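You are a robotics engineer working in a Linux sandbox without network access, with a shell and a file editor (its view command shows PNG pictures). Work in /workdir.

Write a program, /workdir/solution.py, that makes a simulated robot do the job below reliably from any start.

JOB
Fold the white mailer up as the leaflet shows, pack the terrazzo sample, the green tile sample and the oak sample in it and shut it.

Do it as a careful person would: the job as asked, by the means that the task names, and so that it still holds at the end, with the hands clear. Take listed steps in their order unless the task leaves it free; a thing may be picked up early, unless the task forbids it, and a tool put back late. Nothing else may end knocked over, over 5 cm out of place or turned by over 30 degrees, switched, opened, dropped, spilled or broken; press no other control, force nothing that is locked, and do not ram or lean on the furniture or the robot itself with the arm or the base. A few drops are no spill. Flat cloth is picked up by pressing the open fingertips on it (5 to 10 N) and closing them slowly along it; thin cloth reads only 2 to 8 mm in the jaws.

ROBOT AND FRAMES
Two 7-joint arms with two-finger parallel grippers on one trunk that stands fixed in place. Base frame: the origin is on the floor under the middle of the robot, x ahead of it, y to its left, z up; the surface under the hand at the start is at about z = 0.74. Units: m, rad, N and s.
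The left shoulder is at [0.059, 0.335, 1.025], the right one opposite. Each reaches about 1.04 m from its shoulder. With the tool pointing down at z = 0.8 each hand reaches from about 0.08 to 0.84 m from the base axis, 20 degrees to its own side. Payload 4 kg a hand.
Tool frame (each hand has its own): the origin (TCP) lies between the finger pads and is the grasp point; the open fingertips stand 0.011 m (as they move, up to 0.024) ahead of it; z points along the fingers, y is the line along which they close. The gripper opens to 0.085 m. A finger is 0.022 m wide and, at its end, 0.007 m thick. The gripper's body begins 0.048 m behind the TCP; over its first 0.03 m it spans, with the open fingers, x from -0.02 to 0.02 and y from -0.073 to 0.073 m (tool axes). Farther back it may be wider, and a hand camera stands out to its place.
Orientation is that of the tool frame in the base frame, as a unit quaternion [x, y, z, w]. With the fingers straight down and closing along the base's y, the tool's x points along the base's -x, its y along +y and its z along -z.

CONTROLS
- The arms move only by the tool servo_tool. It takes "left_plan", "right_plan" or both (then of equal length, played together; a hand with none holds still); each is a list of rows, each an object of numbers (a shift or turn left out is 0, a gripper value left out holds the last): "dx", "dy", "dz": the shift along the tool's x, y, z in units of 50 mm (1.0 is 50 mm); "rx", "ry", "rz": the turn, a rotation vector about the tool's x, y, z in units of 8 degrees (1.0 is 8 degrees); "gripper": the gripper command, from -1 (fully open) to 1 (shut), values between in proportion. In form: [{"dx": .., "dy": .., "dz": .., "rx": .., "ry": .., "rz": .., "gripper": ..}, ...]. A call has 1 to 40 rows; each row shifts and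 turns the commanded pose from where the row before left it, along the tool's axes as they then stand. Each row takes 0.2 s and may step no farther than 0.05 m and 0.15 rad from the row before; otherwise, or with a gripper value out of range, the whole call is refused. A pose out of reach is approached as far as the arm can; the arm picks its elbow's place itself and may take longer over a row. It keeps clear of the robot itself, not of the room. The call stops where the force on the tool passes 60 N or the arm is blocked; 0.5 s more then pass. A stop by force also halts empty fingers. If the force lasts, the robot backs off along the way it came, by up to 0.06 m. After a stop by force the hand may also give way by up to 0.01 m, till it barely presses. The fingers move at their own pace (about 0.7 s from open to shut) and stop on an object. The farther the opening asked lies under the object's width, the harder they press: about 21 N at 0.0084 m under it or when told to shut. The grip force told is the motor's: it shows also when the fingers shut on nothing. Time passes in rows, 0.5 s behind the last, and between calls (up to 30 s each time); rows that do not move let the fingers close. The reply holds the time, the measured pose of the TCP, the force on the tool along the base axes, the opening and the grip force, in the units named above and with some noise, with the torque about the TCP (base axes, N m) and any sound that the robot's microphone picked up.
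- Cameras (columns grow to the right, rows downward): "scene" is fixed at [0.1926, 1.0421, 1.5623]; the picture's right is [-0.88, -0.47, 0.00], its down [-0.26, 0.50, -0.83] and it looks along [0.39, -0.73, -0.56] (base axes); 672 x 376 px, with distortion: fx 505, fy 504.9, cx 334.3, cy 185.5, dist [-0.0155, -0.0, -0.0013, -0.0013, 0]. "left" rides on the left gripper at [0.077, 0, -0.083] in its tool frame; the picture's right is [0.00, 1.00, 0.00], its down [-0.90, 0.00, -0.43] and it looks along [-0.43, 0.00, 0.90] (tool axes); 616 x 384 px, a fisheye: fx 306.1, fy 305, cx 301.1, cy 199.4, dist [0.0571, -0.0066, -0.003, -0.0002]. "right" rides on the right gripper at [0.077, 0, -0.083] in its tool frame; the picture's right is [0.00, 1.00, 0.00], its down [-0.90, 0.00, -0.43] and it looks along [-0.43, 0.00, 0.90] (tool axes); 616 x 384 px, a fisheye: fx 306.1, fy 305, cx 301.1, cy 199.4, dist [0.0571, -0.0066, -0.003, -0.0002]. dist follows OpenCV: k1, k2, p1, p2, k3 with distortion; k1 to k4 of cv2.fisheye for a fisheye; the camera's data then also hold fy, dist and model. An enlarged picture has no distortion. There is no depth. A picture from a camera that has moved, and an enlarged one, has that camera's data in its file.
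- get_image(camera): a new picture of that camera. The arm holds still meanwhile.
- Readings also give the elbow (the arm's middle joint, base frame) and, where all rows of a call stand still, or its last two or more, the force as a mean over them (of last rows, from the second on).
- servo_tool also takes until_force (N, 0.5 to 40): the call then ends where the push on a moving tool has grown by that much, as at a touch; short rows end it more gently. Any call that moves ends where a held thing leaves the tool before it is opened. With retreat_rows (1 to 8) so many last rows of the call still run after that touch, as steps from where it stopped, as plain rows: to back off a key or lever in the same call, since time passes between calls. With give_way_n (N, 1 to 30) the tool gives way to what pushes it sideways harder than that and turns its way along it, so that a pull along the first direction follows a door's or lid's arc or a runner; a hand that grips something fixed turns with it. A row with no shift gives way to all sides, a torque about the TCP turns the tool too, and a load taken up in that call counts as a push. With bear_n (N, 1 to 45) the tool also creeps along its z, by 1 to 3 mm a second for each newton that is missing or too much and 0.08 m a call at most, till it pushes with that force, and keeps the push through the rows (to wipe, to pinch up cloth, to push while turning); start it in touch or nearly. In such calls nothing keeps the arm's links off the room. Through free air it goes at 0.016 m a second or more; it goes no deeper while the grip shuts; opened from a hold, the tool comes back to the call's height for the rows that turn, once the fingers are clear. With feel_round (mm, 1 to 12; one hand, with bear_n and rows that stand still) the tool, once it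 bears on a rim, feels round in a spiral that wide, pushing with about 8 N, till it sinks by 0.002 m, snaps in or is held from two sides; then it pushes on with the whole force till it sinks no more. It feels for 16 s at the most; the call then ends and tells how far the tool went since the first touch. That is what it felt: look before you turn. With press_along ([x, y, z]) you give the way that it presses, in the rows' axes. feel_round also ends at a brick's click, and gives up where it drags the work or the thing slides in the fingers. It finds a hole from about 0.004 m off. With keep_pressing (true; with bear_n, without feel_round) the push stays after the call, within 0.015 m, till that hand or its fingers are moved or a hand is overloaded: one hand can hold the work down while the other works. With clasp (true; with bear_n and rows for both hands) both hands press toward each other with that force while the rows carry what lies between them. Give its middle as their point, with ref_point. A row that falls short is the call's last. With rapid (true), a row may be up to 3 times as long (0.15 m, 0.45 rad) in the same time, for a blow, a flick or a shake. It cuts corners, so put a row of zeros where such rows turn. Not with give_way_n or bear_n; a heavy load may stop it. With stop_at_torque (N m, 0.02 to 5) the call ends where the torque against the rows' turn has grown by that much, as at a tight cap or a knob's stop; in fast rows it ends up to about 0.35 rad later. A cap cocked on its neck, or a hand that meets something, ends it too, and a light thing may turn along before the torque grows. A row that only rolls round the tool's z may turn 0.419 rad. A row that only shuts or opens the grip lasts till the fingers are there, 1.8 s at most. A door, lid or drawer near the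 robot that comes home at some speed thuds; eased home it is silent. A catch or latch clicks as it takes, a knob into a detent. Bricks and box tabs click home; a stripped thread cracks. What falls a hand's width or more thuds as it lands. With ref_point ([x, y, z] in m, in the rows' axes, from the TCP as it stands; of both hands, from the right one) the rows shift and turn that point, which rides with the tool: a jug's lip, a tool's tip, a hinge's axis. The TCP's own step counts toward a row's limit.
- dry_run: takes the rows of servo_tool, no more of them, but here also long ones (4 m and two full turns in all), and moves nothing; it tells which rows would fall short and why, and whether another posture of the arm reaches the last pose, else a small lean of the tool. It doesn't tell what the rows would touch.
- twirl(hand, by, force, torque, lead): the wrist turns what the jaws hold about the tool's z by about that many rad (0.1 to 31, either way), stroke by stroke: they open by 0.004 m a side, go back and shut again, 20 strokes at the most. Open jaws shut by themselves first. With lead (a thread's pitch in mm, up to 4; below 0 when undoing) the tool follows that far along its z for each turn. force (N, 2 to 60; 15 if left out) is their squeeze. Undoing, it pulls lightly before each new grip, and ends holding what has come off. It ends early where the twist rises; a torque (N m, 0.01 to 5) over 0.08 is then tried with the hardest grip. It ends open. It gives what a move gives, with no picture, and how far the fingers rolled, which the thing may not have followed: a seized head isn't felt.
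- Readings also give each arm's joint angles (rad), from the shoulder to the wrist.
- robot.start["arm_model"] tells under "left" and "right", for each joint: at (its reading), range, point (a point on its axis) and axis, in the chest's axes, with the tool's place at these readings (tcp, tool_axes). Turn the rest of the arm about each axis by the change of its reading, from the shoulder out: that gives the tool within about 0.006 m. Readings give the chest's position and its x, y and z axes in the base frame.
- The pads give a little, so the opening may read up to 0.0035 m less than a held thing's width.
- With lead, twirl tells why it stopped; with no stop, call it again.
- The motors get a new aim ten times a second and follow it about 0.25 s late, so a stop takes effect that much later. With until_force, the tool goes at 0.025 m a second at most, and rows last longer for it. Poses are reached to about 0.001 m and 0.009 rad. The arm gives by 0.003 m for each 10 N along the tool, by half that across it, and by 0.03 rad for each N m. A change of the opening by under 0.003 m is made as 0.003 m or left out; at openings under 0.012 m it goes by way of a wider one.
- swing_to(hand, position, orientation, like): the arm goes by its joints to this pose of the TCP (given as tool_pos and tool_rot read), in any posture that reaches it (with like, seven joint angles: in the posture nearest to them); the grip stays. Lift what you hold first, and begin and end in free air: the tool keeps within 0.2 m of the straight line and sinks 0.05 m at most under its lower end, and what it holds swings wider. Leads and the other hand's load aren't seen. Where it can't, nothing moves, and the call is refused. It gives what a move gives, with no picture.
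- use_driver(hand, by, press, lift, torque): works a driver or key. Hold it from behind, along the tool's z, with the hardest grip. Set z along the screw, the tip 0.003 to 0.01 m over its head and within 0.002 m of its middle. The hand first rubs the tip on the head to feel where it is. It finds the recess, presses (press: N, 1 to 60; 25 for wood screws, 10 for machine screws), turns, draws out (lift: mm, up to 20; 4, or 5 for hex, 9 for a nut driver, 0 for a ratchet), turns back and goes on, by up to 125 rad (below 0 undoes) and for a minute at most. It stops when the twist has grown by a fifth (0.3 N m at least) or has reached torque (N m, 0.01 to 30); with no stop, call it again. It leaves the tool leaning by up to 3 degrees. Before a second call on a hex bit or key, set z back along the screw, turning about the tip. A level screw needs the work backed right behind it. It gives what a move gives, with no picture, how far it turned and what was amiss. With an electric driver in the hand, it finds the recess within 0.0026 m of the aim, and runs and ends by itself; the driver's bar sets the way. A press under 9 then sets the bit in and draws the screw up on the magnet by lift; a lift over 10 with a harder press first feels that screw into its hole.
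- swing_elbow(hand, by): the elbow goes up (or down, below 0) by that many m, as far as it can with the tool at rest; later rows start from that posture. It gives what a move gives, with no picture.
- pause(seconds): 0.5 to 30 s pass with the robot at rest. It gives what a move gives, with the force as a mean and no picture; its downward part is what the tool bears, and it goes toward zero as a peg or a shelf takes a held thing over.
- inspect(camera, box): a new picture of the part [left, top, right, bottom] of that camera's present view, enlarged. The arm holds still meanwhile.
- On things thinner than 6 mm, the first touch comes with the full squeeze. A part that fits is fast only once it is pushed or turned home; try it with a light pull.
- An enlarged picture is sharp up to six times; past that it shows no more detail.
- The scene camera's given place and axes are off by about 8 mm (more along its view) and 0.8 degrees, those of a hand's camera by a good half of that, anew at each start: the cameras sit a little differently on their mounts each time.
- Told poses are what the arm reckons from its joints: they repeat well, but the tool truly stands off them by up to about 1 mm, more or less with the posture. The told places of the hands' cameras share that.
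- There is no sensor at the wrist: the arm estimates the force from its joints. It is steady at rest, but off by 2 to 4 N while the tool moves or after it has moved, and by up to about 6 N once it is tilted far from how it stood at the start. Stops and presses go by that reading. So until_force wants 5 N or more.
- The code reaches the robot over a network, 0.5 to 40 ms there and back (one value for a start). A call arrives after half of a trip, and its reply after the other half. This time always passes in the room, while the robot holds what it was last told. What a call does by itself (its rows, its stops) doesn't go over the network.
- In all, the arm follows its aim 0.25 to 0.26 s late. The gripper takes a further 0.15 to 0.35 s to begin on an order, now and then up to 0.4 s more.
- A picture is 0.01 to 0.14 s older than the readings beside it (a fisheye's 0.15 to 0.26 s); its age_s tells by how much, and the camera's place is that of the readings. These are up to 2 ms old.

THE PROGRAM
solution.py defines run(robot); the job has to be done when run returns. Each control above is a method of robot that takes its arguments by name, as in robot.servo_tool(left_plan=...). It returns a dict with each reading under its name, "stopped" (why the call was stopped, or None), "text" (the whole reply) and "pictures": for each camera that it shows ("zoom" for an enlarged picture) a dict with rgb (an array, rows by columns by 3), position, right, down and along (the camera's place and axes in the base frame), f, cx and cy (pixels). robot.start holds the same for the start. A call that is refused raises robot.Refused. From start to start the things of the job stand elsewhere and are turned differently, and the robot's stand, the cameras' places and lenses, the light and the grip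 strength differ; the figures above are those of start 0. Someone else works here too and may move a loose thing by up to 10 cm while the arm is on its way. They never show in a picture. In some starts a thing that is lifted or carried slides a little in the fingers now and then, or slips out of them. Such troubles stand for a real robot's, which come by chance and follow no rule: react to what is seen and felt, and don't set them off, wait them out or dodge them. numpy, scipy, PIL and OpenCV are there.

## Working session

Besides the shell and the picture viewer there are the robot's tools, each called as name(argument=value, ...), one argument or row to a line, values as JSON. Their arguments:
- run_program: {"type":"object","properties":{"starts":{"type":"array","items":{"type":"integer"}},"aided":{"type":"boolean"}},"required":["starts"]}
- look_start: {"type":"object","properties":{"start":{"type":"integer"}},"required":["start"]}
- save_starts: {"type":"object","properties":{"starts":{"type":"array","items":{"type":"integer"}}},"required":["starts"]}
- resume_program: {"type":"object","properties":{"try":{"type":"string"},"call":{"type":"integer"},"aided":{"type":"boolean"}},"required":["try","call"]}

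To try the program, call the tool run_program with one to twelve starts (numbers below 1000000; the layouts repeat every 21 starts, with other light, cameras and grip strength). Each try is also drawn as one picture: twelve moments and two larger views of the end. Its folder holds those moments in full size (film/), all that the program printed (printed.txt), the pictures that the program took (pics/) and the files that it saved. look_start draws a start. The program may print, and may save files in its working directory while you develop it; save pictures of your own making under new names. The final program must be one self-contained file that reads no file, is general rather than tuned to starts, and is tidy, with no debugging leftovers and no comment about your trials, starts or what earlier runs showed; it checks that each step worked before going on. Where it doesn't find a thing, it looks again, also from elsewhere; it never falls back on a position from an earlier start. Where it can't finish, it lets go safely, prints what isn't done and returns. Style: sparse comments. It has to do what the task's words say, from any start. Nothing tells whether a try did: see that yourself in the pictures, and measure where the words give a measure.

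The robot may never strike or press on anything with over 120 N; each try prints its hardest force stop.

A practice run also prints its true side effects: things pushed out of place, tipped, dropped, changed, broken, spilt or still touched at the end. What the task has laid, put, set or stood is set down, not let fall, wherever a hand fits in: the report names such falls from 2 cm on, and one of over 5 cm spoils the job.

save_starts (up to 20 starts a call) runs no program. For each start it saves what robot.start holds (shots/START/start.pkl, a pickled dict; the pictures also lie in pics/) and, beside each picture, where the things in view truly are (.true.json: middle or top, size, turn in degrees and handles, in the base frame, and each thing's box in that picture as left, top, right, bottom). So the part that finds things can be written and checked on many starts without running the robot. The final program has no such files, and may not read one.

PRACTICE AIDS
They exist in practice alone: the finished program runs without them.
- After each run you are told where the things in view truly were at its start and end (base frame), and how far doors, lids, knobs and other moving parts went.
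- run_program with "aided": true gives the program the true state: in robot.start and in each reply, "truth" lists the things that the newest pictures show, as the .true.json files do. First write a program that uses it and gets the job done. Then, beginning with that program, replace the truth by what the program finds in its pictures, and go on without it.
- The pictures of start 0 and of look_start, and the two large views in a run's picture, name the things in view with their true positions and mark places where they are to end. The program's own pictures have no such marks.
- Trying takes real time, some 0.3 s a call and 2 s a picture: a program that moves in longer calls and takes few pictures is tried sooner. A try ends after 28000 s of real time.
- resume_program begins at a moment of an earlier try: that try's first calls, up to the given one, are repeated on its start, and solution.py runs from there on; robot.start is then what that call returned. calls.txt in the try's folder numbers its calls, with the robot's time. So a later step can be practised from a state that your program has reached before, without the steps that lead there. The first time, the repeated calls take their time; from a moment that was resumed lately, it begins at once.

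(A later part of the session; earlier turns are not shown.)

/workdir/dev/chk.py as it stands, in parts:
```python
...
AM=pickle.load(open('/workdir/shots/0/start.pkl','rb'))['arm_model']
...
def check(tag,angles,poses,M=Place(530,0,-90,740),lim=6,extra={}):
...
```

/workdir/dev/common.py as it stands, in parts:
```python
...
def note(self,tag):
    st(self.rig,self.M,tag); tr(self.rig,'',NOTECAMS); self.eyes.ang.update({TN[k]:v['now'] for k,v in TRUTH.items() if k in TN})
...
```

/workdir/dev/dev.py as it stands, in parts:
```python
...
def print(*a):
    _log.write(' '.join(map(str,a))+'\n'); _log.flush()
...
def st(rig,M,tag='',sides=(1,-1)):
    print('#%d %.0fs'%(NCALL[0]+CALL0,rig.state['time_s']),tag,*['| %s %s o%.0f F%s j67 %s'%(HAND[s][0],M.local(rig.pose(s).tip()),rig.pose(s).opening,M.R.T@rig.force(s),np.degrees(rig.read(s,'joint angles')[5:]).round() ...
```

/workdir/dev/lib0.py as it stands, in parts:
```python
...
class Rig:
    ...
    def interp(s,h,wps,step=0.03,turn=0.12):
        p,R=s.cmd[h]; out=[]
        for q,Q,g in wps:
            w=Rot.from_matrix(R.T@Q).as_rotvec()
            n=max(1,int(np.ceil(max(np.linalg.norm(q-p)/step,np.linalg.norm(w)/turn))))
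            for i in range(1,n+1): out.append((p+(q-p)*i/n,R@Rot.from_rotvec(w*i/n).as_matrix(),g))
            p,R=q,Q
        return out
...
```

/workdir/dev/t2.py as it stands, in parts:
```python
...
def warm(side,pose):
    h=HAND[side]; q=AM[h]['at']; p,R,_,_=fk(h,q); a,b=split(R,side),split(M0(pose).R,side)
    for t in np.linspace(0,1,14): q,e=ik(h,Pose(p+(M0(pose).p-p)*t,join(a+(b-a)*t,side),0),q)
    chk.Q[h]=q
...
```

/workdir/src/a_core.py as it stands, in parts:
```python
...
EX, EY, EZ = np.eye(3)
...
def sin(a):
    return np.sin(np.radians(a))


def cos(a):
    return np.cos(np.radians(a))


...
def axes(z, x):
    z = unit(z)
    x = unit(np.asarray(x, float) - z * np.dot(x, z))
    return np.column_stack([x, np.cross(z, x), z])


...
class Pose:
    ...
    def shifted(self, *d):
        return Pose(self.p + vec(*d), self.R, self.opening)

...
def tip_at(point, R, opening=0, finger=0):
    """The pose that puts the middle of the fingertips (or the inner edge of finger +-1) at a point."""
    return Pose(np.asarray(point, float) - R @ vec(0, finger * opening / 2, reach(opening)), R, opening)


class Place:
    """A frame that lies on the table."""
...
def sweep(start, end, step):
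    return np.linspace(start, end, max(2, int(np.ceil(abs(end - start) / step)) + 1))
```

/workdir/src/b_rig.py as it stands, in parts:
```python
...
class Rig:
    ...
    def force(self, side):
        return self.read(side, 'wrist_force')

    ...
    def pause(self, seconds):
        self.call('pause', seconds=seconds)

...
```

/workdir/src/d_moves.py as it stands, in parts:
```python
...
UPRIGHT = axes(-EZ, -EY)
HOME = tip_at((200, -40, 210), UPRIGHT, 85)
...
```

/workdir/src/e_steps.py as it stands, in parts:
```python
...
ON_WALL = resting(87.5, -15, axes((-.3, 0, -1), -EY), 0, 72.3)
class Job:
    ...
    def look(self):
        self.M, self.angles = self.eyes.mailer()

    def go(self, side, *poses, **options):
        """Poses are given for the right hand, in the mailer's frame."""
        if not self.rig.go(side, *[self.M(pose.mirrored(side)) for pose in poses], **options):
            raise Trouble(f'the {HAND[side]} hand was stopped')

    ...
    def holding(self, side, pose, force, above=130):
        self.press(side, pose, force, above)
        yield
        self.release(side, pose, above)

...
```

resume_program(
  try="runs/029_start8",
  call=288,
  aided=true,
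)

```text
start 8: the program crashed; ended at 394 s after 6 calls; force stops 0; side effects: sample box right roll is still touched; picture: runs/031_start8/film.png
truly, at the start (base frame, m): white mailer middle [0.545, 0.001, 0.741], turned -82.0 degrees; terrazzo sample middle [0.824, -0.17, 0.748], turned 51.0 degrees; white mailer inside top [0.549, 0.001, 0.743], turned -82.0 degrees; green tile sample middle [0.622, -0.301, 0.748], turned 170.0 degrees; oak sample middle [0.793, 0.312, 0.748], turned 171.0 degrees; white mailer right inner wall middle [0.575, -0.2, 0.741], turned to -0.0 degrees (shut 90.0, open 0.0); white mailer right wall top middle [0.569, -0.163, 0.741], turned to -0.0 degrees (shut 90.0, open 0.0); white mailer right front ear middle [0.478, -0.123, 0.741], turned to -0.0 degrees (shut 90.0, open 0.0); white mailer right outer wall middle [0.564, -0.126, 0.741], turned to -0.0 degrees (shut 90.0, open 0.0); white mailer left front ear middle [0.445, 0.1, 0.741], turned to -0.0 degrees (shut 90.0, open 0.0); white mailer left inner wall middle [0.516, 0.201, 0.741], turned to -0.0 degrees (shut 90.0, open 0.0); white mailer left wall top middle [0.521, 0.165, 0.741], turned to -0.0 degrees (shut 90.0, open 0.0); white mailer left outer wall middle [0.526, 0.127, 0.741], turned to -0.0 degrees (shut 90.0, open 0.0); white mailer right back ear middle [0.645, -0.098, 0.741], turned to 0.0 degrees (shut 90.0, open 0.0); white mailer front wall middle [0.46, -0.012, 0.741], turned to -0.0 degrees (shut 90.0, open 0.0); white mailer left back ear middle [0.612, 0.124, 0.741], turned to 0.0 degrees (shut 90.0, open 0.0)
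truly, at the end (base frame, m): white mailer middle [0.506, -0.004, 0.741], turned -85.0 degrees; terrazzo sample middle [0.824, -0.17, 0.748], turned 51.0 degrees; white mailer inside top [0.51, -0.004, 0.743], turned -85.0 degrees; green tile sample middle [0.622, -0.301, 0.748], turned 170.0 degrees; oak sample middle [0.793, 0.312, 0.748], turned 171.0 degrees; white mailer right wall top middle [0.515, -0.093, 0.811], turned to 82.4 degrees (shut 90.0, open 0.0); white mailer right inner wall middle [0.514, -0.09, 0.778], turned to 97.0 degrees (shut 90.0, open 0.0); white mailer right outer wall middle [0.515, -0.097, 0.776], turned to 90.3 degrees (shut 90.0, open 0.0); white mailer right front ear middle [0.485, -0.097, 0.775], turned to 90.0 degrees (shut 90.0, open 0.0); white mailer right lid wing middle [0.567, -0.106, 0.86], turned to 1.4 degrees (shut 90.0, open 0.0); white mailer right back ear middle [0.544, -0.091, 0.775], turned to 90.0 degrees (shut 90.0, open 0.0); white mailer front wall middle [0.454, -0.009, 0.776], turned to 88.5 degrees (shut 90.0, open 0.0); white mailer lid middle [0.557, 0.0, 0.86], turned to 4.0 degrees (shut 90.0, open 0.0); white mailer back wall middle [0.558, 0.001, 0.776], turned to 88.4 degrees (shut 90.0, open 0.0); white mailer tuck flap middle [0.554, 0.0, 0.941], turned to -0.0 degrees (shut 90.0, open 0.0); white mailer left inner wall middle [0.491, 0.153, 0.824], turned to 34.9 degrees (shut 90.0, open 0.0)
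truly, parts that move: white mailer right inner wall turns from 90 (shut) to 0 (open) degrees: -0 at the start, -0 to 97 on the way, 97 at the end; white mailer right wall top turns from 90 (shut) to 0 (open) degrees: -0 at the start, -0 to 82.4 on the way, 82.4 at the end; white mailer right front ear turns from 90 (shut) to 0 (open) degrees: -0 at the start, -0 to 90 on the way, 90 at the end; white mailer right outer wall turns from 90 (shut) to 0 (open) degrees: -0 at the start, -0 to 90.4 on the way, 90.3 at the end; white mailer left front ear turns from 90 (shut) to 0 (open) degrees: -0 at the start, -0 to 89.2 on the way, 89.2 at the end; white mailer left inner wall turns from 90 (shut) to 0 (open) degrees: -0 at the start, -0 to 34.9 on the way, 34.9 at the end; white mailer left wall top turns from 90 (shut) to 0 (open) degrees: -0 at the start, -0 to 1.4 on the way, 1.4 at the end; white mailer left outer wall turns from 90 (shut) to 0 (open) degrees: -0 at the start, -0 to 40.4 on the way, 40.4 at the end
Traceback (most recent call last):
  File "solution.py", line 676, in run
    print('click',roll2(J,-1)); J.look()
                  ~~~~~^^^^^^
  File "solution.py", line 657, in roll2
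    self.go(side, at(235, 190).shifted(0,-40,0), at(235, 60).shifted(0,-40,0))
    ~~~~~~~^^^^^^^^^^^^^^^^^^^^^^^^^^^^^^^^^^^^^^^^^^^^^^^^^^^^^^^^^^^^^^^^^^^
  File "solution.py", line 321, in go
    raise Trouble(f'the {HAND[side]} hand was stopped')
<run_path>.Trouble: the left hand was stopped
```

```bash
cd /workdir; dev/l
```

```text
#291 look T: back=88 front=88 feL=89 innerL=35 outerL=40 topL=1 beR=89 feR=89 innerR=97 wingR=1 outerR=90 topR=82 [0.506, -0.004, 0.741] -85.0 0
   !! call 294 servo_tool None ['left hand out of reach, approached as far as the arm can: row 8 (row 8: joint 4 at its end (1 is at the shoulder); short by 0.017 m and 0.0 rad)']
```

```bash
cd /workdir; cat dev/chk.py dev/t2.py dev/t5.py
```

```text
# offline clearance + reach checker
import sys, pickle, glob, numpy as np, cv2
src=''.join(open(f).read()+'\n' for f in sorted(glob.glob('/workdir/src/*.py')))
exec(src)
np.set_printoptions(precision=1,suppress=True,linewidth=200)
AM=pickle.load(open('/workdir/shots/0/start.pkl','rb'))['arm_model']
def fk(h,q):
    m=AM[h]; R=np.eye(3); t=vec(0,0,1025); P=[];W=[]
    for a,p,w,x in zip(m['at'],m['point'],m['axis'],q):
        p=vec(*p)*1000; P.append(R@p+t); W.append(R@unit(w)); Q=turn(w,np.degrees(x-a)); t=t+R@(p-Q@p); R=R@Q
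    return R@vec(*m['tcp'])*1000+t,R@np.array(m['tool_axes']).T,np.array(P),np.array(W)
def ik(h,pose,q):
    m=AM[h]; lo,hi=np.array(m['range']).T; q=np.array(q,float); q0=np.array(m['at'])
    for it in range(300):
        p,R,P,W=fk(h,q); e=np.r_[(pose.p-p)/300,Rotation.from_matrix(pose.R@R.T).as_rotvec()]
        J=np.r_[np.cross(W,p-P).T/300,W.T]; Ji=J.T@np.linalg.inv(J@J.T+1e-3*np.eye(6))
        pref=-.03*(q-q0)*np.array([0,0,1,0,0,0,0])-1.0*(np.maximum(q-(hi-.2),0)+np.minimum(q-(lo+.2),0))*np.array([1,1,1,0,1,1,1])
        d=Ji@e+(np.eye(7)-np.linalg.pinv(J)@J)@pref*(it<200); d*=min(1,.15/max(abs(d).max(),1e-9))
        q=np.clip(q+d,lo,hi)
        if np.linalg.norm(e)<1e-3 and abs(d).max()<2e-3: break
    return q,np.linalg.norm(e)*300
def boxpts(c,half,R=np.eye(3),d=3):
    g=[np.linspace(-h,h,max(2,int(2*h/d)+1)) for h in half]; X=np.stack(np.meshgrid(*g),-1).reshape(-1,3)
    X=X[(np.abs(np.abs(X)-half)<1e-6).any(1)]; return X@R.T+c
def link(a,b,r,hx):
    a=vec(0,*a);b=vec(0,*b); return boxpts((a+b)/2,vec(hx,r,np.linalg.norm(b-a)/2+r*.6),axes(b-a,EX))
_c={}
def gripper(w):
    w=round(w)
    if w in _c: return _c[w]
    z=reach(w); h=w/2; P={}
    a=np.arcsin((h-5.5)/57.2); kn=(np.interp(w,[0,25,51,85],[57,61,63,65]),np.interp(w,[0,25,51,85],[-68,-74,-82,-93]))
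    for s in (1,-1):
        P['pad%+d'%s]=boxpts(vec(0,s*(h+3.2),z-18.7),vec(11,3.2,18.7),d=1.6)
        P['bk%+d'%s]=boxpts(vec(0,s*(h+9.7),z-24),vec(7.5,3.2,17.5),d=2)
        m=lambda y,zz:(s*y,zz)
        P['knk%+d'%s]=np.r_[link(m(h+8,z-45),m(h+24,z-52),6,14),link(m(h+24,z-52),m(*kn),6,8),link(m(h+7.7,z-46),m(13.2,-83),6,18),link(m(*kn),m(30,-90),6,6)]
    t=np.linspace(0,6.28,50); cyl=lambda r,z0,z1:np.concatenate([np.c_[r*np.cos(t),r*np.sin(t),t*0+zz] for zz in np.arange(z0,z1+1,6)])
    P['body']=np.r_[boxpts(vec(0,0,-76),vec(12,17,27)),boxpts(vec(0,0,-88),vec(12,43,15)),cyl(37.5,-165,-103),cyl(46,-340,-165)]
    P['box']=boxpts(vec(-45,0,-107),vec(12,17,21))
    P['cam']=np.r_[boxpts(vec(83,0,-100),vec(14,14,14),turn(EY,-25.5)),boxpts(vec(55,0,-115),vec(20,8,5),turn(EY,-25.5)),boxpts(vec(60,0,-156),vec(21,45,20),d=5)]
    _c[w]=P; return P
def slab(P,poly):
    poly=np.array(poly,float); a=poly; b=np.roll(poly,-1,0); e=b-a
    q=P[:,None,:2]-a; t=np.clip((q*e).sum(2)/(e*e).sum(1),0,1); d=np.linalg.norm(q-t[...,None]*e,axis=2).min(1)
    cr=e[:,0]*q[...,1]-e[:,1]*q[...,0]; ins=(cr>=0).all(1)|(cr<=0).all(1); d=np.where(ins,-d,d); dz=np.abs(P[:,2]-1.5)-1.5
    return np.where((d<0)&(dz<0),np.maximum(d,dz),np.hypot(np.maximum(d,0),np.maximum(dz,0)))
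from scipy.spatial import cKDTree
Q={h:AM[h]['at'] for h in AM}
def nm(n): return n if isinstance(n,str) else n[0].replace(' ','')+'RL'[n[1]<0]
def check(tag,angles,poses,M=Place(530,0,-90,740),lim=6,extra={}):
    F=fold(angles); out=[]; cl={}
    for s,pose in poses.items():
        h=HAND[s]; q,e=ik(h,M(pose),Q[h]); Q[h]=q; _,_,P,_=fk(h,q)
        out.append('%s[j4 %d j6 %d j7 %d%s]'%(h[0],*np.degrees(q[[3,5,6]]),' MISS %d'%e if e>1 else ''))
        G={k:v@pose.R.T+pose.p for k,v in gripper(pose.opening).items()}
        arm=np.concatenate([np.linspace(P[i],P[j],12) for i,j in((3,5),(1,3))]); cl[s]=(np.concatenate(list(G.values())),M.local(arm))
        for k,v in G.items():
            if v[:,2].min()<lim: out.append('%s/table %.0f'%(k,v[:,2].min()))
            for n,(R,t) in F.items():
                L=(v-t)@R
                if abs(R[2,2])>.999 and abs(t[2])<.1 and k[:3]!='pad' or np.abs(L[:,2]-1.5).min()>=lim+2: continue
                L=L[np.abs(L[:,2]-1.5)<lim+2]; d=slab(L,PANELS[n][3]).min()
                if d<lim: out.append('%s/%s %.1f'%(k,nm(n),d))
            for n,(c,half) in extra.items():
                d=np.abs(v-c)-half; d=np.where((d<0).all(1),d.max(1),np.linalg.norm(np.maximum(d,0),axis=1)).min()
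                if d<lim: out.append('%s/%s %.1f'%(k,n,d))
    if len(cl)==2:
        d=cKDTree(cl[1][0]).query(cl[-1][0])[0].min(); d2=min(cKDTree(cl[s][1]).query(cl[-s][0])[0].min()-46 for s in cl)
        out.append('hands %.0f arm %.0f'%(d,d2))
    print(tag,' '.join(out))
from chk import *
import chk
M0=Place(530,0,-90,740)
def warm(side,pose):
    h=HAND[side]; q=AM[h]['at']; p,R,_,_=fk(h,q); a,b=split(R,side),split(M0(pose).R,side)
    for t in np.linspace(0,1,14): q,e=ik(h,Pose(p+(M0(pose).p-p)*t,join(a+(b-a)*t,side),0),q)
    chk.Q[h]=q
if __name__=='__main__':
  n=unit((20.5,59.5,0))
  H=tip_at((-20,-22,3),axes((0,.1,-1),(0,-1,0)),60); warm(-1,H)
  for cam in (1,-1):
    R=axes(-EZ*cos(8)-n*sin(8),cam*np.cross(n,EZ)); f=int(np.sign(R[:,1]@n))
    for th in (0,20,35):
        a={'front':86,'back':th}; P=tip_at(on_panel('back',a,105,205.1)+(0,0,.3),R,85,f)
        if th==0: warm(1,P)
        check('cam%d th%d'%(cam,th),a,{1:P,-1:H})
  R=axes((-.35,-.25,-1),EX); f=int(np.sign(R[1,1]))
  H2=tip_at((-156,0,3),axes((.15,0,-1),(-1,0,0)),60)
  for th in (13,40,70,95,46,70,95,120,145):
    a={'front':86,'back':th}; p=on_panel('back',a,100,205); rad=vec(0,cos(th),sin(th))
    P=tip_at(p+20*R[:,2] if rad@R[:,1]*f>0 else p-20*rad,R,50,f)
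    if th==13: warm(1,P)
    if th==46: H=H2; warm(-1,H)
    check('th%d'%th,a,{1:P,-1:H})
  print('ears')
  H=tip_at((-30,-18,3),axes((0.1,.05,-1),(0,-1,0)),60); warm(-1,H)
  R=axes((-sin(60),0,-cos(60)),EZ)
  for ph in (45,70,90,120,147):
    a={'front':86,'back':86,('front ear',1):ph,('back ear',1):ph}
    P=tip_at((90+38*cos(ph),0,18),R,max(0,2*(51.6-1.5-38*sin(ph)-6.5)))
    if ph==45: warm(1,P)
    check('ph%d o%d'%(ph,P.opening),a,{1:P,-1:H})
from t2 import *
import t2
M=Place(500,0,-90,740); t2.M0=M
base={'front':87,'back':83}
for s in (1,-1):
    base.update({('front ear',s):90,('back ear',s):90,('outer',s):90,('top',s):83,('inner',s):97})
J=Job.__new__(Job); J.angles=base
H=ON_WALL.mirrored(-1); warm(-1,H)
for la,ta,o in ((5,0,60),(-20,0,0),(-45,0,0),(-20,60,0),(-20,100,0),(-20,110,0)):
    P=J.on_tuck(la,ta,o)
    if o: warm(1,P)
    check('la%d ta%d'%(la,ta),{**base,'lid':la,'tuck':ta},{1:P,-1:H},M)
for a,o in ((0,50),(40,0),(70,0),(88,0),(48,30)):
    A={**base,'lid':-20,'tuck':60,('wing',1):a,('wing',-1):a}
    P=riding(tip_at((124, 176, CARD / 2), axes((-1, -.8, 0), EY), o),('wing',1),A)
    if a==0: warm(1,P); warm(-1,P.mirrored(-1))
    check('w%d'%a,A,{1:P,-1:P.mirrored(-1)},M)
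H=ON_FLAP.mirrored(-1); warm(-1,H)
for a in (60,100,120,135,145,150):
    P=Job.behind_wing(a)
    if a==60: warm(1,P)
    check('b%d'%a,{'front':85,'back':min(a,142),'lid':max(0,a-142)*1.5},{1:P},M)
```

```bash
cd /workdir/dev; cat > t6.py <<'P'
from t2 import *
import t2
base={'front':87,'back':87,'lid':4}
for s in (1,-1):
    base.update({('front ear',s):90,('back ear',s):90,('outer',s):90,('top',s):62,('inner',s):118})
for X in (450,480,510):
  M=Place(X,0,-90,740); t2.M0=M
  for lean in (35,45,52):
    R=axes((0,sin(lean),-cos(lean)),-EY)
    for x,y,z,w in ((90,32,24,12),(90,32,40,12),(90,0,110,60),(200,0,60,60),(90,0,150,60)):
        P=tip_at((x,y,z),R,w)
        if z==24: warm(1,P)
        check('X%d l%d %s'%(X,lean,(x,y,z)),base,{1:P},M,lim=3)
print(np.degrees(AM['right']['range']))
P
python3 t6.py
```

```text
X450 l35 (90, 32, 24) r[j4 127 j6 56 j7 35] pad+1/innerR 1.8 pad-1/outerR 1.2 knk-1/outerR 2.7 body/topR 2.2
X450 l35 (90, 32, 40) r[j4 127 j6 55 j7 38] pad+1/topR 2.6 pad+1/innerR 1.8 pad-1/outerR 1.2 pad-1/topR 2.0 knk-1/outerR 2.9
X450 l35 (90, 0, 110) r[j4 128 j6 52 j7 47]
X450 l35 (200, 0, 60) r[j4 143 j6 52 j7 30]
X450 l35 (90, 0, 150) r[j4 125 j6 48 j7 57]
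X450 l45 (90, 32, 24) r[j4 132 j6 73 j7 21] pad+1/innerR 1.8 pad-1/outerR 1.2 knk-1/outerR 2.6 body/frontearR 2.0 body/outerR -0.2 body/topR -1.4 body/innerR -0.3
X450 l45 (90, 32, 40) r[j4 132 j6 72 j7 23] pad+1/topR 2.6 pad+1/innerR 1.8 pad-1/outerR 1.2 pad-1/topR 2.0 knk-1/outerR 2.8
X450 l45 (90, 0, 110) r[j4 134 j6 68 j7 29]
X450 l45 (200, 0, 60) r[j4 145 j6 88 j7 22 MISS 49]
X450 l45 (90, 0, 150) r[j4 132 j6 70 j7 38]
X450 l52 (90, 32, 24) r[j4 134 j6 86 j7 13] pad+1/innerR 1.8 knk+1/front -0.6 pad-1/outerR 1.2 knk-1/outerR 2.5 body/frontearR 0.0 body/outerR -0.2 body/topR -1.5 body/innerR -0.3
X450 l52 (90, 32, 40) r[j4 135 j6 85 j7 15] pad+1/topR 2.7 pad+1/innerR 1.8 pad-1/outerR 1.2 pad-1/topR 2.0 knk-1/outerR 2.7 body/topR 0.8 body/innerR 2.0
X450 l52 (90, 0, 110) r[j4 137 j6 82 j7 19]
X450 l52 (200, 0, 60) r[j4 145 j6 109 j7 13 MISS 69]
X450 l52 (90, 0, 150) r[j4 136 j6 85 j7 28]
X480 l35 (90, 32, 24) r[j4 123 j6 54 j7 41] pad+1/innerR 1.8 pad-1/outerR 1.2 knk-1/outerR 2.7 body/topR 2.2
X480 l35 (90, 32, 40) r[j4 123 j6 53 j7 44] pad+1/topR 2.6 pad+1/innerR 1.8 pad-1/outerR 1.2 pad-1/topR 2.0 knk-1/outerR 2.9
X480 l35 (90, 0, 110) r[j4 124 j6 51 j7 52]
X480 l35 (200, 0, 60) r[j4 139 j6 49 j7 37]
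X480 l35 (90, 0, 150) r[j4 122 j6 48 j7 62]
X480 l45 (90, 32, 24) r[j4 129 j6 70 j7 26] pad+1/innerR 1.8 pad-1/outerR 1.2 knk-1/outerR 2.6 body/frontearR 2.0 body/outerR -0.2 body/topR -1.4 body/innerR -0.3
X480 l45 (90, 32, 40) r[j4 129 j6 69 j7 28] pad+1/topR 2.6 pad+1/innerR 1.8 pad-1/outerR 1.2 pad-1/topR 2.0 knk-1/outerR 2.8
X480 l45 (90, 0, 110) r[j4 131 j6 66 j7 33]
X480 l45 (200, 0, 60) r[j4 145 j6 79 j7 26 MISS 12]
X480 l45 (90, 0, 150) r[j4 129 j6 69 j7 43]
X480 l52 (90, 32, 24) r[j4 131 j6 83 j7 18] pad+1/innerR 1.8 knk+1/front -0.6 pad-1/outerR 1.2 knk-1/outerR 2.5 body/frontearR 0.0 body/outerR -0.2 body/topR -1.5 body/innerR -0.3
X480 l52 (90, 32, 40) r[j4 132 j6 82 j7 20] pad+1/topR 2.7 pad+1/innerR 1.8 pad-1/outerR 1.2 pad-1/topR 2.0 knk-1/outerR 2.7 body/topR 0.8 body/innerR 2.0
X480 l52 (90, 0, 110) r[j4 135 j6 80 j7 24]
X480 l52 (200, 0, 60) r[j4 145 j6 102 j7 22 MISS 40]
X480 l52 (90, 0, 150) r[j4 133 j6 83 j7 33]
X510 l35 (90, 32, 24) r[j4 119 j6 52 j7 46] pad+1/innerR 1.8 pad-1/outerR 1.2 knk-1/outerR 2.7 body/topR 2.2
X510 l35 (90, 32, 40) r[j4 119 j6 51 j7 49] pad+1/topR 2.6 pad+1/innerR 1.8 pad-1/outerR 1.2 pad-1/topR 2.0 knk-1/outerR 2.9
X510 l35 (90, 0, 110) r[j4 120 j6 50 j7 57]
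X510 l35 (200, 0, 60) r[j4 134 j6 47 j7 43]
X510 l35 (90, 0, 150) r[j4 118 j6 47 j7 66]
X510 l45 (90, 32, 24) r[j4 125 j6 67 j7 31] pad+1/innerR 1.8 pad-1/outerR 1.2 knk-1/outerR 2.6 body/frontearR 2.0 body/outerR -0.2 body/topR -1.4 body/innerR -0.3
X510 l45 (90, 32, 40) r[j4 125 j6 66 j7 33] pad+1/topR 2.6 pad+1/innerR 1.8 pad-1/outerR 1.2 pad-1/topR 2.0 knk-1/outerR 2.8
X510 l45 (90, 0, 110) r[j4 128 j6 63 j7 38]
X510 l45 (200, 0, 60) r[j4 141 j6 67 j7 26]
X510 l45 (90, 0, 150) r[j4 126 j6 58 j7 45]
X510 l52 (90, 32, 24) r[j4 128 j6 80 j7 23] pad+1/innerR 1.8 knk+1/front -0.6 pad-1/outerR 1.2 knk-1/outerR 2.5 body/frontearR 0.0 body/outerR -0.2 body/topR -1.5 body/innerR -0.3
X510 l52 (90, 32, 40) r[j4 128 j6 79 j7 25] pad+1/topR 2.7 pad+1/innerR 1.8 pad-1/outerR 1.2 pad-1/topR 2.0 knk-1/outerR 2.7 body/topR 0.8 body/innerR 2.0
X510 l52 (90, 0, 110) r[j4 131 j6 77 j7 29]
X510 l52 (200, 0, 60) r[j4 145 j6 92 j7 26 MISS 6]
X510 l52 (90, 0, 150) r[j4 130 j6 81 j7 38]
[[-175.  175.]
 [-126.  126.]
 [-175.  175.]
 [   2.  145.]
 [-175.  175.]
 [-117.  117.]
 [-175.  175.]]
```

```bash
cd /workdir; cat > dev/x10.py <<'P'
def roll2(self, side):
    def at(x, z, opening=60):
        return tip_at((x, 0, z), UPRIGHT, opening, -np.sign(UPRIGHT[0, 1]))
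    def astride(z, opening, x=90, lean=0):
        return tip_at((x, lean*.7, z), axes((0,sin(lean),-cos(lean)),-EY), opening)
    self.go(side, at(235, 190), at(235, 60))
    self.go(side, *[at(x,z) for x,z in ((200,55),(160,78),(125,98),(100,108),(75,108),(55,95),(46,78))], pace=12)
    self.go(side, at(44,62,55), at(47,48,52), at(52,38,46), pace=6)
    self.note('down')
    self.go(side, *[astride(36, w, 97-w/2) for w in sweep(43, 13, 3)], pace=3)
    self.note('rolled')
    self.go(side, *[astride(38,13,90.5,l) for l in sweep(0,47,5)], pace=5)
    self.note('leaned')
    clicks=self.rig.clicks
    for z in (30,24,18,12,6,0,-5):
        self.go(side, astride(z,13,91,47), pace=3); st(self.rig,self.M,'z%d'%z)
        if self.rig.clicks>clicks or self.rig.force(side)[2]>32: break
    self.note('pressed')
    self.go(side, *[astride(z,0,91,47)]*5); self.note('shut')
    self.rig.pause(3)
    self.go(side, astride(27,0,90,47), *[astride(27,40,90,47)]*4, astride(100,40,90,20), astride(150,40), HOME)
    return self.rig.clicks>clicks
def run(robot):
    J=Job(robot); J.look(); rig=J.rig
    with J.holding(1,ON_WALL,15):
        print('click',roll2(J,-1)); J.look()
P
dev/b x10.py 288
```

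```text
(no output)
```

resume_program(
  try="runs/029_start8",
  call=288,
  aided=true,
)

```text
start 8: the program ran to its end; ended at 422 s after 35 calls; force stops 0; side effects: none; picture: runs/032_start8/film.png
truly, at the start (base frame, m): white mailer middle [0.545, 0.001, 0.741], turned -82.0 degrees; terrazzo sample middle [0.824, -0.17, 0.748], turned 51.0 degrees; white mailer inside top [0.549, 0.001, 0.743], turned -82.0 degrees; green tile sample middle [0.622, -0.301, 0.748], turned 170.0 degrees; oak sample middle [0.793, 0.312, 0.748], turned 171.0 degrees; white mailer right inner wall middle [0.575, -0.2, 0.741], turned to -0.0 degrees (shut 90.0, open 0.0); white mailer right wall top middle [0.569, -0.163, 0.741], turned to -0.0 degrees (shut 90.0, open 0.0); white mailer right front ear middle [0.478, -0.123, 0.741], turned to -0.0 degrees (shut 90.0, open 0.0); white mailer right outer wall middle [0.564, -0.126, 0.741], turned to -0.0 degrees (shut 90.0, open 0.0); white mailer left front ear middle [0.445, 0.1, 0.741], turned to -0.0 degrees (shut 90.0, open 0.0); white mailer left inner wall middle [0.516, 0.201, 0.741], turned to -0.0 degrees (shut 90.0, open 0.0); white mailer left wall top middle [0.521, 0.165, 0.741], turned to -0.0 degrees (shut 90.0, open 0.0); white mailer left outer wall middle [0.526, 0.127, 0.741], turned to -0.0 degrees (shut 90.0, open 0.0); white mailer right back ear middle [0.645, -0.098, 0.741], turned to 0.0 degrees (shut 90.0, open 0.0); white mailer front wall middle [0.46, -0.012, 0.741], turned to -0.0 degrees (shut 90.0, open 0.0); white mailer left back ear middle [0.612, 0.124, 0.741], turned to 0.0 degrees (shut 90.0, open 0.0)
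truly, at the end (base frame, m): white mailer middle [0.525, -0.006, 0.741], turned -96.0 degrees; terrazzo sample middle [0.824, -0.17, 0.748], turned 51.0 degrees; white mailer inside top [0.529, -0.006, 0.743], turned -96.0 degrees; green tile sample middle [0.622, -0.301, 0.748], turned 170.0 degrees; oak sample middle [0.793, 0.312, 0.748], turned 171.0 degrees; white mailer right lid wing middle [0.563, -0.118, 0.86], turned to 1.4 degrees (shut 90.0, open 0.0); white mailer right wall top middle [0.516, -0.096, 0.81], turned to 93.1 degrees (shut 90.0, open 0.0); white mailer left inner wall middle [0.536, 0.1, 0.815], turned to 75.0 degrees (shut 90.0, open 0.0); white mailer left wall top middle [0.539, 0.13, 0.799], turned to 31.8 degrees (shut 90.0, open 0.0); white mailer left lid wing middle [0.586, 0.096, 0.86], turned to 0.0 degrees (shut 90.0, open 0.0); white mailer right outer wall middle [0.516, -0.099, 0.776], turned to 89.6 degrees (shut 90.0, open 0.0); white mailer tuck flap middle [0.57, -0.01, 0.941], turned to 0.4 degrees (shut 90.0, open 0.0); white mailer right inner wall middle [0.517, -0.092, 0.777], turned to 86.3 degrees (shut 90.0, open 0.0); white mailer left front ear middle [0.505, 0.087, 0.775], turned to 88.2 degrees (shut 90.0, open 0.0); white mailer left outer wall middle [0.537, 0.109, 0.769], turned to 51.3 degrees (shut 90.0, open 0.0); white mailer lid middle [0.575, -0.011, 0.86], turned to 4.3 degrees (shut 90.0, open 0.0)
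truly, parts that move: white mailer right inner wall turns from 90 (shut) to 0 (open) degrees: -0 at the start, -0 to 97 on the way, 86.3 at the end; white mailer right wall top turns from 90 (shut) to 0 (open) degrees: -0 at the start, -0 to 93.1 on the way, 93.1 at the end; white mailer right front ear turns from 90 (shut) to 0 (open) degrees: -0 at the start, -0 to 90 on the way, 89.4 at the end; white mailer right outer wall turns from 90 (shut) to 0 (open) degrees: -0 at the start, -0 to 90.4 on the way, 89.6 at the end; white mailer left front ear turns from 90 (shut) to 0 (open) degrees: -0 at the start, -0 to 90.2 on the way, 88.2 at the end; white mailer left inner wall turns from 90 (shut) to 0 (open) degrees: -0 at the start, -0 to 131.1 on the way, 75 at the end; white mailer left wall top turns from 90 (shut) to 0 (open) degrees: -0 at the start, -0 to 59.2 on the way, 31.8 at the end; white mailer left outer wall turns from 90 (shut) to 0 (open) degrees: -0 at the start, -0 to 90.5 on the way, 51.3 at the end
```

```bash
cd /workdir; dev/l
```

```text
#291 look T: back=88 front=88 feL=89 innerL=35 outerL=40 topL=1 beR=89 feR=89 innerR=97 wingR=1 outerR=90 topR=82 [0.506, -0.004, 0.741] -85.0 0
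#296 401s down | r [ 88.6 -15.   72.2] o0 F[ 1.2 -0.9 10.2] j67 [ 53 123] | l [-75.1  -0.1  38. ] o46 F[ 3.6 -3.1  0.8] j67 [ 56 110]
#299  T: back=90 front=88 beL=89 feL=89 innerL=130 outerL=88 topL=10 beR=90 feR=90 innerR=89 wingR=1 outerR=90 topR=90 [0.519, -0.01, 0.741] -92.0 0
#300 404s rolled | r [ 84.7 -14.9  71.9] o0 F[-4.3  0.9  9.4] j67 [ 53 123] | l [-86.6  -2.1  35.7] o18 F[ 9.7 -2.8  3.2] j67 [ 55 111]
#303  T: back=90 front=88 feL=90 innerL=131 outerL=90 topL=36 beR=89 feR=89 innerR=87 wingR=1 outerR=90 topR=93 [0.517, -0.004, 0.742] -91.0 0
#304 406s leaned | r [ 85.3 -14.   72.2] o0 F[-4.   2.2 10. ] j67 [ 53 123] | l [-86.5  30.4  44.3] o18 F[ 4.5 -8.  15.4] j67 [53 20]
#307  T: back=89 front=88 feL=90 innerL=124 outerL=90 topL=50 beR=89 feR=89 innerR=87 wingR=1 outerR=90 topR=93 [0.527, -0.006, 0.741] -96.0 0
#308 408s z30 | r [ 85.4 -14.   72.2] o0 F[-4.3  2.3  9.5] j67 [ 53 123] | l [-86.5  30.8  44.4] o18 F[  2.6 -10.2  29.8] j67 [54 19]
#309 408s z24 | r [ 85.5 -14.1  72.2] o0 F[-4.   2.4  9.4] j67 [ 53 123] | l [-86.4  31.5  44. ] o18 F[ -0.4 -10.7  38.4] j67 [54 18]
#309 408s pressed | r [ 85.5 -14.1  72.2] o0 F[-4.   2.4  9.4] j67 [ 53 123] | l [-86.4  31.5  44. ] o18 F[ -0.4 -10.7  38.4] j67 [54 18]
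#312  T: front=88 feL=90 innerL=124 outerL=90 topL=52 feR=89 innerR=87 wingR=1 outerR=90 topR=93 [0.527, -0.006, 0.741] -96.0 0
#313 410s shut | r [ 85.4 -14.2  72.2] o0 F[-4.   2.2  9.5] j67 [ 53 123] | l [-86.7  31.9  43.7] o18 F[  0.  -10.4  39.3] j67 [54 19]
#316  T: back=90 front=88 beL=90 feL=90 innerL=123 outerL=90 topL=55 feR=89 innerR=87 wingR=1 outerR=90 topR=93 [0.527, -0.006, 0.741] -96.0 0
click False
#321 look T: back=89 front=88 innerL=75 topL=32 lid=4 feR=89 innerR=86 wingR=1 outerR=90 topR=93 [0.525, -0.005, 0.743] -96.0 1
```

```bash
cd /workdir; cat > dev/x10.py <<'P'
def roll2(self, side):
    def leaning(lean): return axes((0,sin(lean),-cos(lean)),-EY)
    R=leaning(15)
    def at(x, z, opening=60):
        return tip_at((x, 5, z+2), R, opening, -np.sign(R[0, 1]))
    def astride(z, opening, x=90, lean=15):
        return tip_at((x, 5+(lean-15)*.85, z), leaning(lean), opening)
    self.go(side, at(235, 190), at(235, 60))
    self.go(side, *[at(x,z) for x,z in ((200,55),(160,78),(125,98),(100,108),(75,108),(55,95),(46,78))], pace=12)
    self.note('level')
    self.go(side, at(44,62,55), at(47,48,52), at(52,38,46), pace=6)
    self.note('down')
    self.go(side, *[astride(38, w, 96-w/2) for w in sweep(43, 13, 3)], *[astride(38,13)]*3, pace=3)
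    self.note('rolled')
    self.go(side, *[astride(42,13,90,l) for l in sweep(15,47,5)], pace=5)
    self.note('leaned')
    clicks=self.rig.clicks
    for z in (36,30,24,18,12,6,0,-5):
        self.go(side, astride(z,13,90.5,47), pace=3); st(self.rig,self.M,'z%d'%z)
        if self.rig.clicks>clicks or self.rig.force(side)[2]>32: break
    self.note('pressed')
    self.go(side, *[astride(z,0,90.5,47)]*5); self.note('shut')
    self.rig.pause(3)
    self.go(side, astride(40,0,90,47), *[astride(40,40,90,47)]*4, astride(100,40,90,20), astride(150,40), HOME)
    return self.rig.clicks>clicks
def run(robot):
    J=Job(robot); J.look(); rig=J.rig
    with J.holding(1,ON_WALL,15):
        print('click',roll2(J,-1)); J.look()
P
dev/b x10.py 288
```

```text
(no output)
```

resume_program(
  try="runs/029_start8",
  call=288,
  aided=true,
)

```text
start 8: the program ran to its end; ended at 423 s after 40 calls; force stops 0; side effects: none; picture: runs/033_start8/film.png
truly, at the start (base frame, m): white mailer middle [0.545, 0.001, 0.741], turned -82.0 degrees; terrazzo sample middle [0.824, -0.17, 0.748], turned 51.0 degrees; white mailer inside top [0.549, 0.001, 0.743], turned -82.0 degrees; green tile sample middle [0.622, -0.301, 0.748], turned 170.0 degrees; oak sample middle [0.793, 0.312, 0.748], turned 171.0 degrees; white mailer right inner wall middle [0.575, -0.2, 0.741], turned to -0.0 degrees (shut 90.0, open 0.0); white mailer right wall top middle [0.569, -0.163, 0.741], turned to -0.0 degrees (shut 90.0, open 0.0); white mailer right front ear middle [0.478, -0.123, 0.741], turned to -0.0 degrees (shut 90.0, open 0.0); white mailer right outer wall middle [0.564, -0.126, 0.741], turned to -0.0 degrees (shut 90.0, open 0.0); white mailer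 left front ear middle [0.445, 0.1, 0.741], turned to -0.0 degrees (shut 90.0, open 0.0); white mailer left inner wall middle [0.516, 0.201, 0.741], turned to -0.0 degrees (shut 90.0, open 0.0); white mailer left wall top middle [0.521, 0.165, 0.741], turned to -0.0 degrees (shut 90.0, open 0.0); white mailer left outer wall middle [0.526, 0.127, 0.741], turned to -0.0 degrees (shut 90.0, open 0.0); white mailer right back ear middle [0.645, -0.098, 0.741], turned to 0.0 degrees (shut 90.0, open 0.0); white mailer front wall middle [0.46, -0.012, 0.741], turned to -0.0 degrees (shut 90.0, open 0.0); white mailer left back ear middle [0.612, 0.124, 0.741], turned to 0.0 degrees (shut 90.0, open 0.0)
truly, at the end (base frame, m): white mailer middle [0.514, -0.002, 0.741], turned -88.0 degrees; terrazzo sample middle [0.824, -0.17, 0.748], turned 51.0 degrees; white mailer inside top [0.518, -0.002, 0.743], turned -88.0 degrees; green tile sample middle [0.622, -0.301, 0.748], turned 170.0 degrees; oak sample middle [0.793, 0.312, 0.748], turned 171.0 degrees; white mailer right lid wing middle [0.568, -0.108, 0.86], turned to 1.4 degrees (shut 90.0, open 0.0); white mailer left lid wing middle [0.563, 0.107, 0.86], turned to 0.0 degrees (shut 90.0, open 0.0); white mailer left wall top middle [0.511, 0.134, 0.799], turned to 33.4 degrees (shut 90.0, open 0.0); white mailer left inner wall middle [0.512, 0.103, 0.814], turned to 74.5 degrees (shut 90.0, open 0.0); white mailer right wall top middle [0.517, -0.092, 0.811], turned to 84.1 degrees (shut 90.0, open 0.0); white mailer left front ear middle [0.483, 0.088, 0.775], turned to 88.1 degrees (shut 90.0, open 0.0); white mailer left outer wall middle [0.511, 0.113, 0.769], turned to 51.5 degrees (shut 90.0, open 0.0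); white mailer right outer wall middle [0.517, -0.096, 0.776], turned to 89.6 degrees (shut 90.0, open 0.0); white mailer tuck flap middle [0.562, -0.001, 0.941], turned to -0.0 degrees (shut 90.0, open 0.0); white mailer right inner wall middle [0.517, -0.089, 0.778], turned to 95.3 degrees (shut 90.0, open 0.0); white mailer right back ear middle [0.547, -0.091, 0.775], turned to 89.4 degrees (shut 90.0, open 0.0)
truly, parts that move: white mailer right inner wall turns from 90 (shut) to 0 (open) degrees: -0 at the start, -0 to 97 on the way, 95.3 at the end; white mailer right wall top turns from 90 (shut) to 0 (open) degrees: -0 at the start, -0 to 84.1 on the way, 84.1 at the end; white mailer right front ear turns from 90 (shut) to 0 (open) degrees: -0 at the start, -0 to 90 on the way, 89.4 at the end; white mailer right outer wall turns from 90 (shut) to 0 (open) degrees: -0 at the start, -0 to 90.4 on the way, 89.6 at the end; white mailer left front ear turns from 90 (shut) to 0 (open) degrees: -0 at the start, -0 to 90.2 on the way, 88.1 at the end; white mailer left inner wall turns from 90 (shut) to 0 (open) degrees: -0 at the start, -0 to 130 on the way, 74.5 at the end; white mailer left wall top turns from 90 (shut) to 0 (open) degrees: -0 at the start, -0 to 60.7 on the way, 33.4 at the end; white mailer left outer wall turns from 90 (shut) to 0 (open) degrees: -0 at the start, -0 to 90.4 on the way, 51.5 at the end
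```

```bash
cd /workdir; dev/l; ls runs/033_start8/pics | tr '\n' ' '
```

```text
#291 look T: back=88 front=88 feL=89 innerL=35 outerL=40 topL=1 beR=89 feR=89 innerR=97 wingR=1 outerR=90 topR=82 [0.506, -0.004, 0.741] -85.0 0
#295 398s level | r [ 87.  -15.6  72.5] o0 F[ 1.3 -1.7 11.8] j67 [ 53 123] | l [-75.7   4.8  80.2] o60 F[ 1.1 -1.5  4.2] j67 [47 92]
#298  T: back=88 front=88 beL=90 feL=90 innerL=78 outerL=90 topL=13 beR=90 feR=90 innerR=97 wingR=1 outerR=90 topR=82 [0.506, -0.004, 0.741] -85.0 0
#299 400s down | r [ 87.  -15.6  72.5] o0 F[ 1.1 -1.9 11.9] j67 [ 53 123] | l [-74.9   4.7  39.4] o47 F[2.9 1.5 0.5] j67 [42 87]
#302  T: back=88 front=88 beL=89 feL=89 innerL=126 outerL=87 topL=11 beR=90 feR=90 innerR=97 wingR=1 outerR=90 topR=82 [0.506, -0.004, 0.741] -85.0 0
#303 404s rolled | r [ 85.6 -15.3  72.6] o0 F[-1.4 -1.6 11.8] j67 [ 53 123] | l [-87.6   5.   37.6] o16 F[ 6.2 -2.9  2.4] j67 [41 88]
#306  T: back=88 front=88 feL=90 innerL=130 outerL=90 topL=37 beR=89 feR=89 innerR=96 wingR=1 outerR=90 topR=83 [0.506, -0.002, 0.742] -85.0 0
#307 406s leaned | r [ 85.7 -15.   72.6] o0 F[-1.6 -0.  10. ] j67 [ 53 123] | l [-88.3  30.   44.2] o15 F[ 1.8 -7.4  5.6] j67 [56 20]
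#310  T: back=90 front=88 feL=90 innerL=126 outerL=90 topL=46 beR=89 feR=89 innerR=96 wingR=1 outerR=90 topR=84 [0.517, -0.002, 0.741] -90.0 0
#311 407s z36 | r [ 85.7 -15.   72.6] o0 F[-1.6 -0.2 10.1] j67 [ 53 123] | l [-88.4  32.   41. ] o14 F[ 1.3 -3.4 10.6] j67 [56 19]
#312 408s z30 | r [ 85.7 -15.   72.6] o0 F[-1.6 -0.1  9.7] j67 [ 53 123] | l [-88.8  32.8  38.6] o14 F[ 2.1 -4.6 18.2] j67 [56 19]
#313 409s z24 | r [ 85.7 -14.9  72.6] o0 F[-1.8  0.4  9.6] j67 [ 53 123] | l [-88.9  32.6  38.1] o14 F[-0.5 -7.3 30.1] j67 [56 19]
#314 410s z18 | r [ 85.7 -14.9  72.6] o0 F[-1.8  0.6  9.1] j67 [ 53 123] | l [-88.9  32.2  37.8] o14 F[-3.  -9.7 41.8] j67 [55 19]
#314 410s pressed | r [ 85.7 -14.9  72.6] o0 F[-1.8  0.6  9.1] j67 [ 53 123] | l [-88.9  32.2  37.8] o14 F[-3.  -9.7 41.8] j67 [55 19]
#317  T: back=88 front=89 beL=90 feL=90 innerL=122 outerL=90 topL=54 feR=89 innerR=96 wingR=1 outerR=90 topR=84 [0.517, -0.002, 0.741] -90.0 0
#318 412s shut | r [ 85.8 -14.9  72.6] o0 F[-1.5  0.7  9. ] j67 [ 53 123] | l [-88.7  32.5  36.3] o11 F[-7.1 -8.2 35.8] j67 [57 17]
#321  T: back=89 front=89 beL=90 feL=90 innerL=120 outerL=90 topL=59 feR=89 innerR=96 wingR=1 outerR=90 topR=84 [0.517, -0.002, 0.741] -90.0 0
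click False
#326 look T: back=88 front=89 topL=33 lid=4 beR=89 feR=89 innerR=95 wingR=1 outerR=90 topR=84 [0.514, -0.002, 0.742] -88.0 0
336_right.json 336_right.png 337_scene.json 337_scene.png 338_left.json 338_left.png 339_right.json 339_right.png 344_scene.json 344_scene.png 345_left.json 345_left.png 346_right.json 346_right.png 348_scene.json 348_scene.png 349_left.json 349_left.png 350_right.json 350_right.png 352_scene.json 352_scene.png 353_left.json 353_left.png 354_right.json 354_right.png 356_scene.json 356_scene.png 357_left.json 357_left.png 358_right.json 358_right.png 363_scene.json 363_scene.png 364_left.json 364_left.png 365_right.json 365_right.png 367_scene.json 367_scene.png 368_left.json 368_left.png 369_right.json 369_right.png 372_scene.json 372_scene.png 373_left.json 373_left.png 374_right.json 374_right.png 
```

```bash
cd /workdir; cat > dev/x10.py <<'P'
def roll2(self, side):
    R=axes((0,sin(24),-cos(24)),-EY)
    def at(x, z, opening=60):
        return tip_at((x, 18, z+4), R, opening, -np.sign(R[0, 1]))
    def astride(z, opening, x=90):
        return tip_at((x, 18, z), R, opening)
    self.go(side, at(235, 190), at(235, 60))
    self.go(side, *[at(x,z) for x,z in ((200,55),(160,78),(125,98),(100,108),(75,108),(55,95),(46,78))], pace=12)
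    self.go(side, at(44,62,55), at(47,48,52), at(52,36,46), pace=6)
    self.note('down')
    self.go(side, *[astride(np.interp(w,[12,43],[28,39]), w, 96-w/2) for w in sweep(43, 12.5, 3.2)], *[astride(28,12.5)]*3, pace=3)
    self.note('rolled')
    clicks=self.rig.clicks
    for z in (22,16,10,4,-2,-8):
        self.go(side, astride(z,12.5,90.5), pace=3); st(self.rig,self.M,'z%d'%z)
        if self.rig.clicks>clicks or self.rig.force(side)[2]>32: break
    self.note('pressed')
    self.go(side, *[astride(z,0,90.5)]*5); self.note('shut')
    self.rig.pause(3)
    self.go(side, astride(16,0), *[astride(16,40)]*4, astride(150,40).shifted(0,-30,0), HOME)
    return self.rig.clicks>clicks
def run(robot):
    J=Job(robot); J.look(); rig=J.rig
    with J.holding(1,ON_WALL,15):
        print('click',roll2(J,-1)); J.look()
P
dev/b x10.py 288
```

```text
(no output)
```

resume_program(
  try="runs/029_start8",
  call=288,
  aided=true,
)

```text
start 8: the program ran to its end; ended at 424 s after 37 calls; force stops 0; side effects: none; picture: runs/034_start8/film.png
truly, at the start (base frame, m): white mailer middle [0.545, 0.001, 0.741], turned -82.0 degrees; terrazzo sample middle [0.824, -0.17, 0.748], turned 51.0 degrees; white mailer inside top [0.549, 0.001, 0.743], turned -82.0 degrees; green tile sample middle [0.622, -0.301, 0.748], turned 170.0 degrees; oak sample middle [0.793, 0.312, 0.748], turned 171.0 degrees; white mailer right inner wall middle [0.575, -0.2, 0.741], turned to -0.0 degrees (shut 90.0, open 0.0); white mailer right wall top middle [0.569, -0.163, 0.741], turned to -0.0 degrees (shut 90.0, open 0.0); white mailer right front ear middle [0.478, -0.123, 0.741], turned to -0.0 degrees (shut 90.0, open 0.0); white mailer right outer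 wall middle [0.564, -0.126, 0.741], turned to -0.0 degrees (shut 90.0, open 0.0); white mailer left front ear middle [0.445, 0.1, 0.741], turned to -0.0 degrees (shut 90.0, open 0.0); white mailer left inner wall middle [0.516, 0.201, 0.741], turned to -0.0 degrees (shut 90.0, open 0.0); white mailer left wall top middle [0.521, 0.165, 0.741], turned to -0.0 degrees (shut 90.0, open 0.0); white mailer left outer wall middle [0.526, 0.127, 0.741], turned to -0.0 degrees (shut 90.0, open 0.0); white mailer right back ear middle [0.645, -0.098, 0.741], turned to 0.0 degrees (shut 90.0, open 0.0); white mailer front wall middle [0.46, -0.012, 0.741], turned to -0.0 degrees (shut 90.0, open 0.0); white mailer left back ear middle [0.612, 0.124, 0.741], turned to 0.0 degrees (shut 90.0, open 0.0)
truly, at the end (base frame, m): white mailer middle [0.505, -0.003, 0.741], turned -85.0 degrees; terrazzo sample middle [0.824, -0.17, 0.748], turned 51.0 degrees; white mailer inside top [0.509, -0.002, 0.743], turned -85.0 degrees; green tile sample middle [0.622, -0.301, 0.748], turned 170.0 degrees; oak sample middle [0.793, 0.312, 0.748], turned 171.0 degrees; white mailer left lid wing middle [0.547, 0.109, 0.86], turned to 0.0 degrees (shut 90.0, open 0.0); white mailer right lid wing middle [0.564, -0.106, 0.86], turned to 1.4 degrees (shut 90.0, open 0.0); white mailer left wall top middle [0.498, 0.087, 0.812], turned to 71.1 degrees (shut 90.0, open 0.0); white mailer right wall top middle [0.512, -0.093, 0.811], turned to 85.8 degrees (shut 90.0, open 0.0); white mailer left front ear middle [0.468, 0.085, 0.775], turned to 89.5 degrees (shut 90.0, open 0.0); white mailer left outer wall middle [0.497, 0.09, 0.776], turned to 89.9 degrees (shut 90.0, open 0.0); white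 mailer left inner wall middle [0.498, 0.084, 0.779], turned to 108.0 degrees (shut 90.0, open 0.0); white mailer tuck flap middle [0.552, 0.001, 0.941], turned to -0.0 degrees (shut 90.0, open 0.0); white mailer right outer wall middle [0.512, -0.096, 0.776], turned to 89.6 degrees (shut 90.0, open 0.0); white mailer right inner wall middle [0.512, -0.089, 0.777], turned to 93.6 degrees (shut 90.0, open 0.0); white mailer left back ear middle [0.527, 0.09, 0.775], turned to 89.5 degrees (shut 90.0, open 0.0)
truly, parts that move: white mailer right inner wall turns from 90 (shut) to 0 (open) degrees: -0 at the start, -0 to 97 on the way, 93.6 at the end; white mailer right wall top turns from 90 (shut) to 0 (open) degrees: -0 at the start, -0 to 85.8 on the way, 85.8 at the end; white mailer right front ear turns from 90 (shut) to 0 (open) degrees: -0 at the start, -0 to 89.8 on the way, 89.4 at the end; white mailer right outer wall turns from 90 (shut) to 0 (open) degrees: -0 at the start, -0 to 90.3 on the way, 89.6 at the end; white mailer left front ear turns from 90 (shut) to 0 (open) degrees: -0 at the start, -0 to 90.1 on the way, 89.5 at the end; white mailer left inner wall turns from 90 (shut) to 0 (open) degrees: -0 at the start, -0 to 125.4 on the way, 108 at the end; white mailer left wall top turns from 90 (shut) to 0 (open) degrees: -0 at the start, -0 to 78.9 on the way, 71.1 at the end; white mailer left outer wall turns from 90 (shut) to 0 (open) degrees: -0 at the start, -0 to 90.4 on the way, 89.9 at the end
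```

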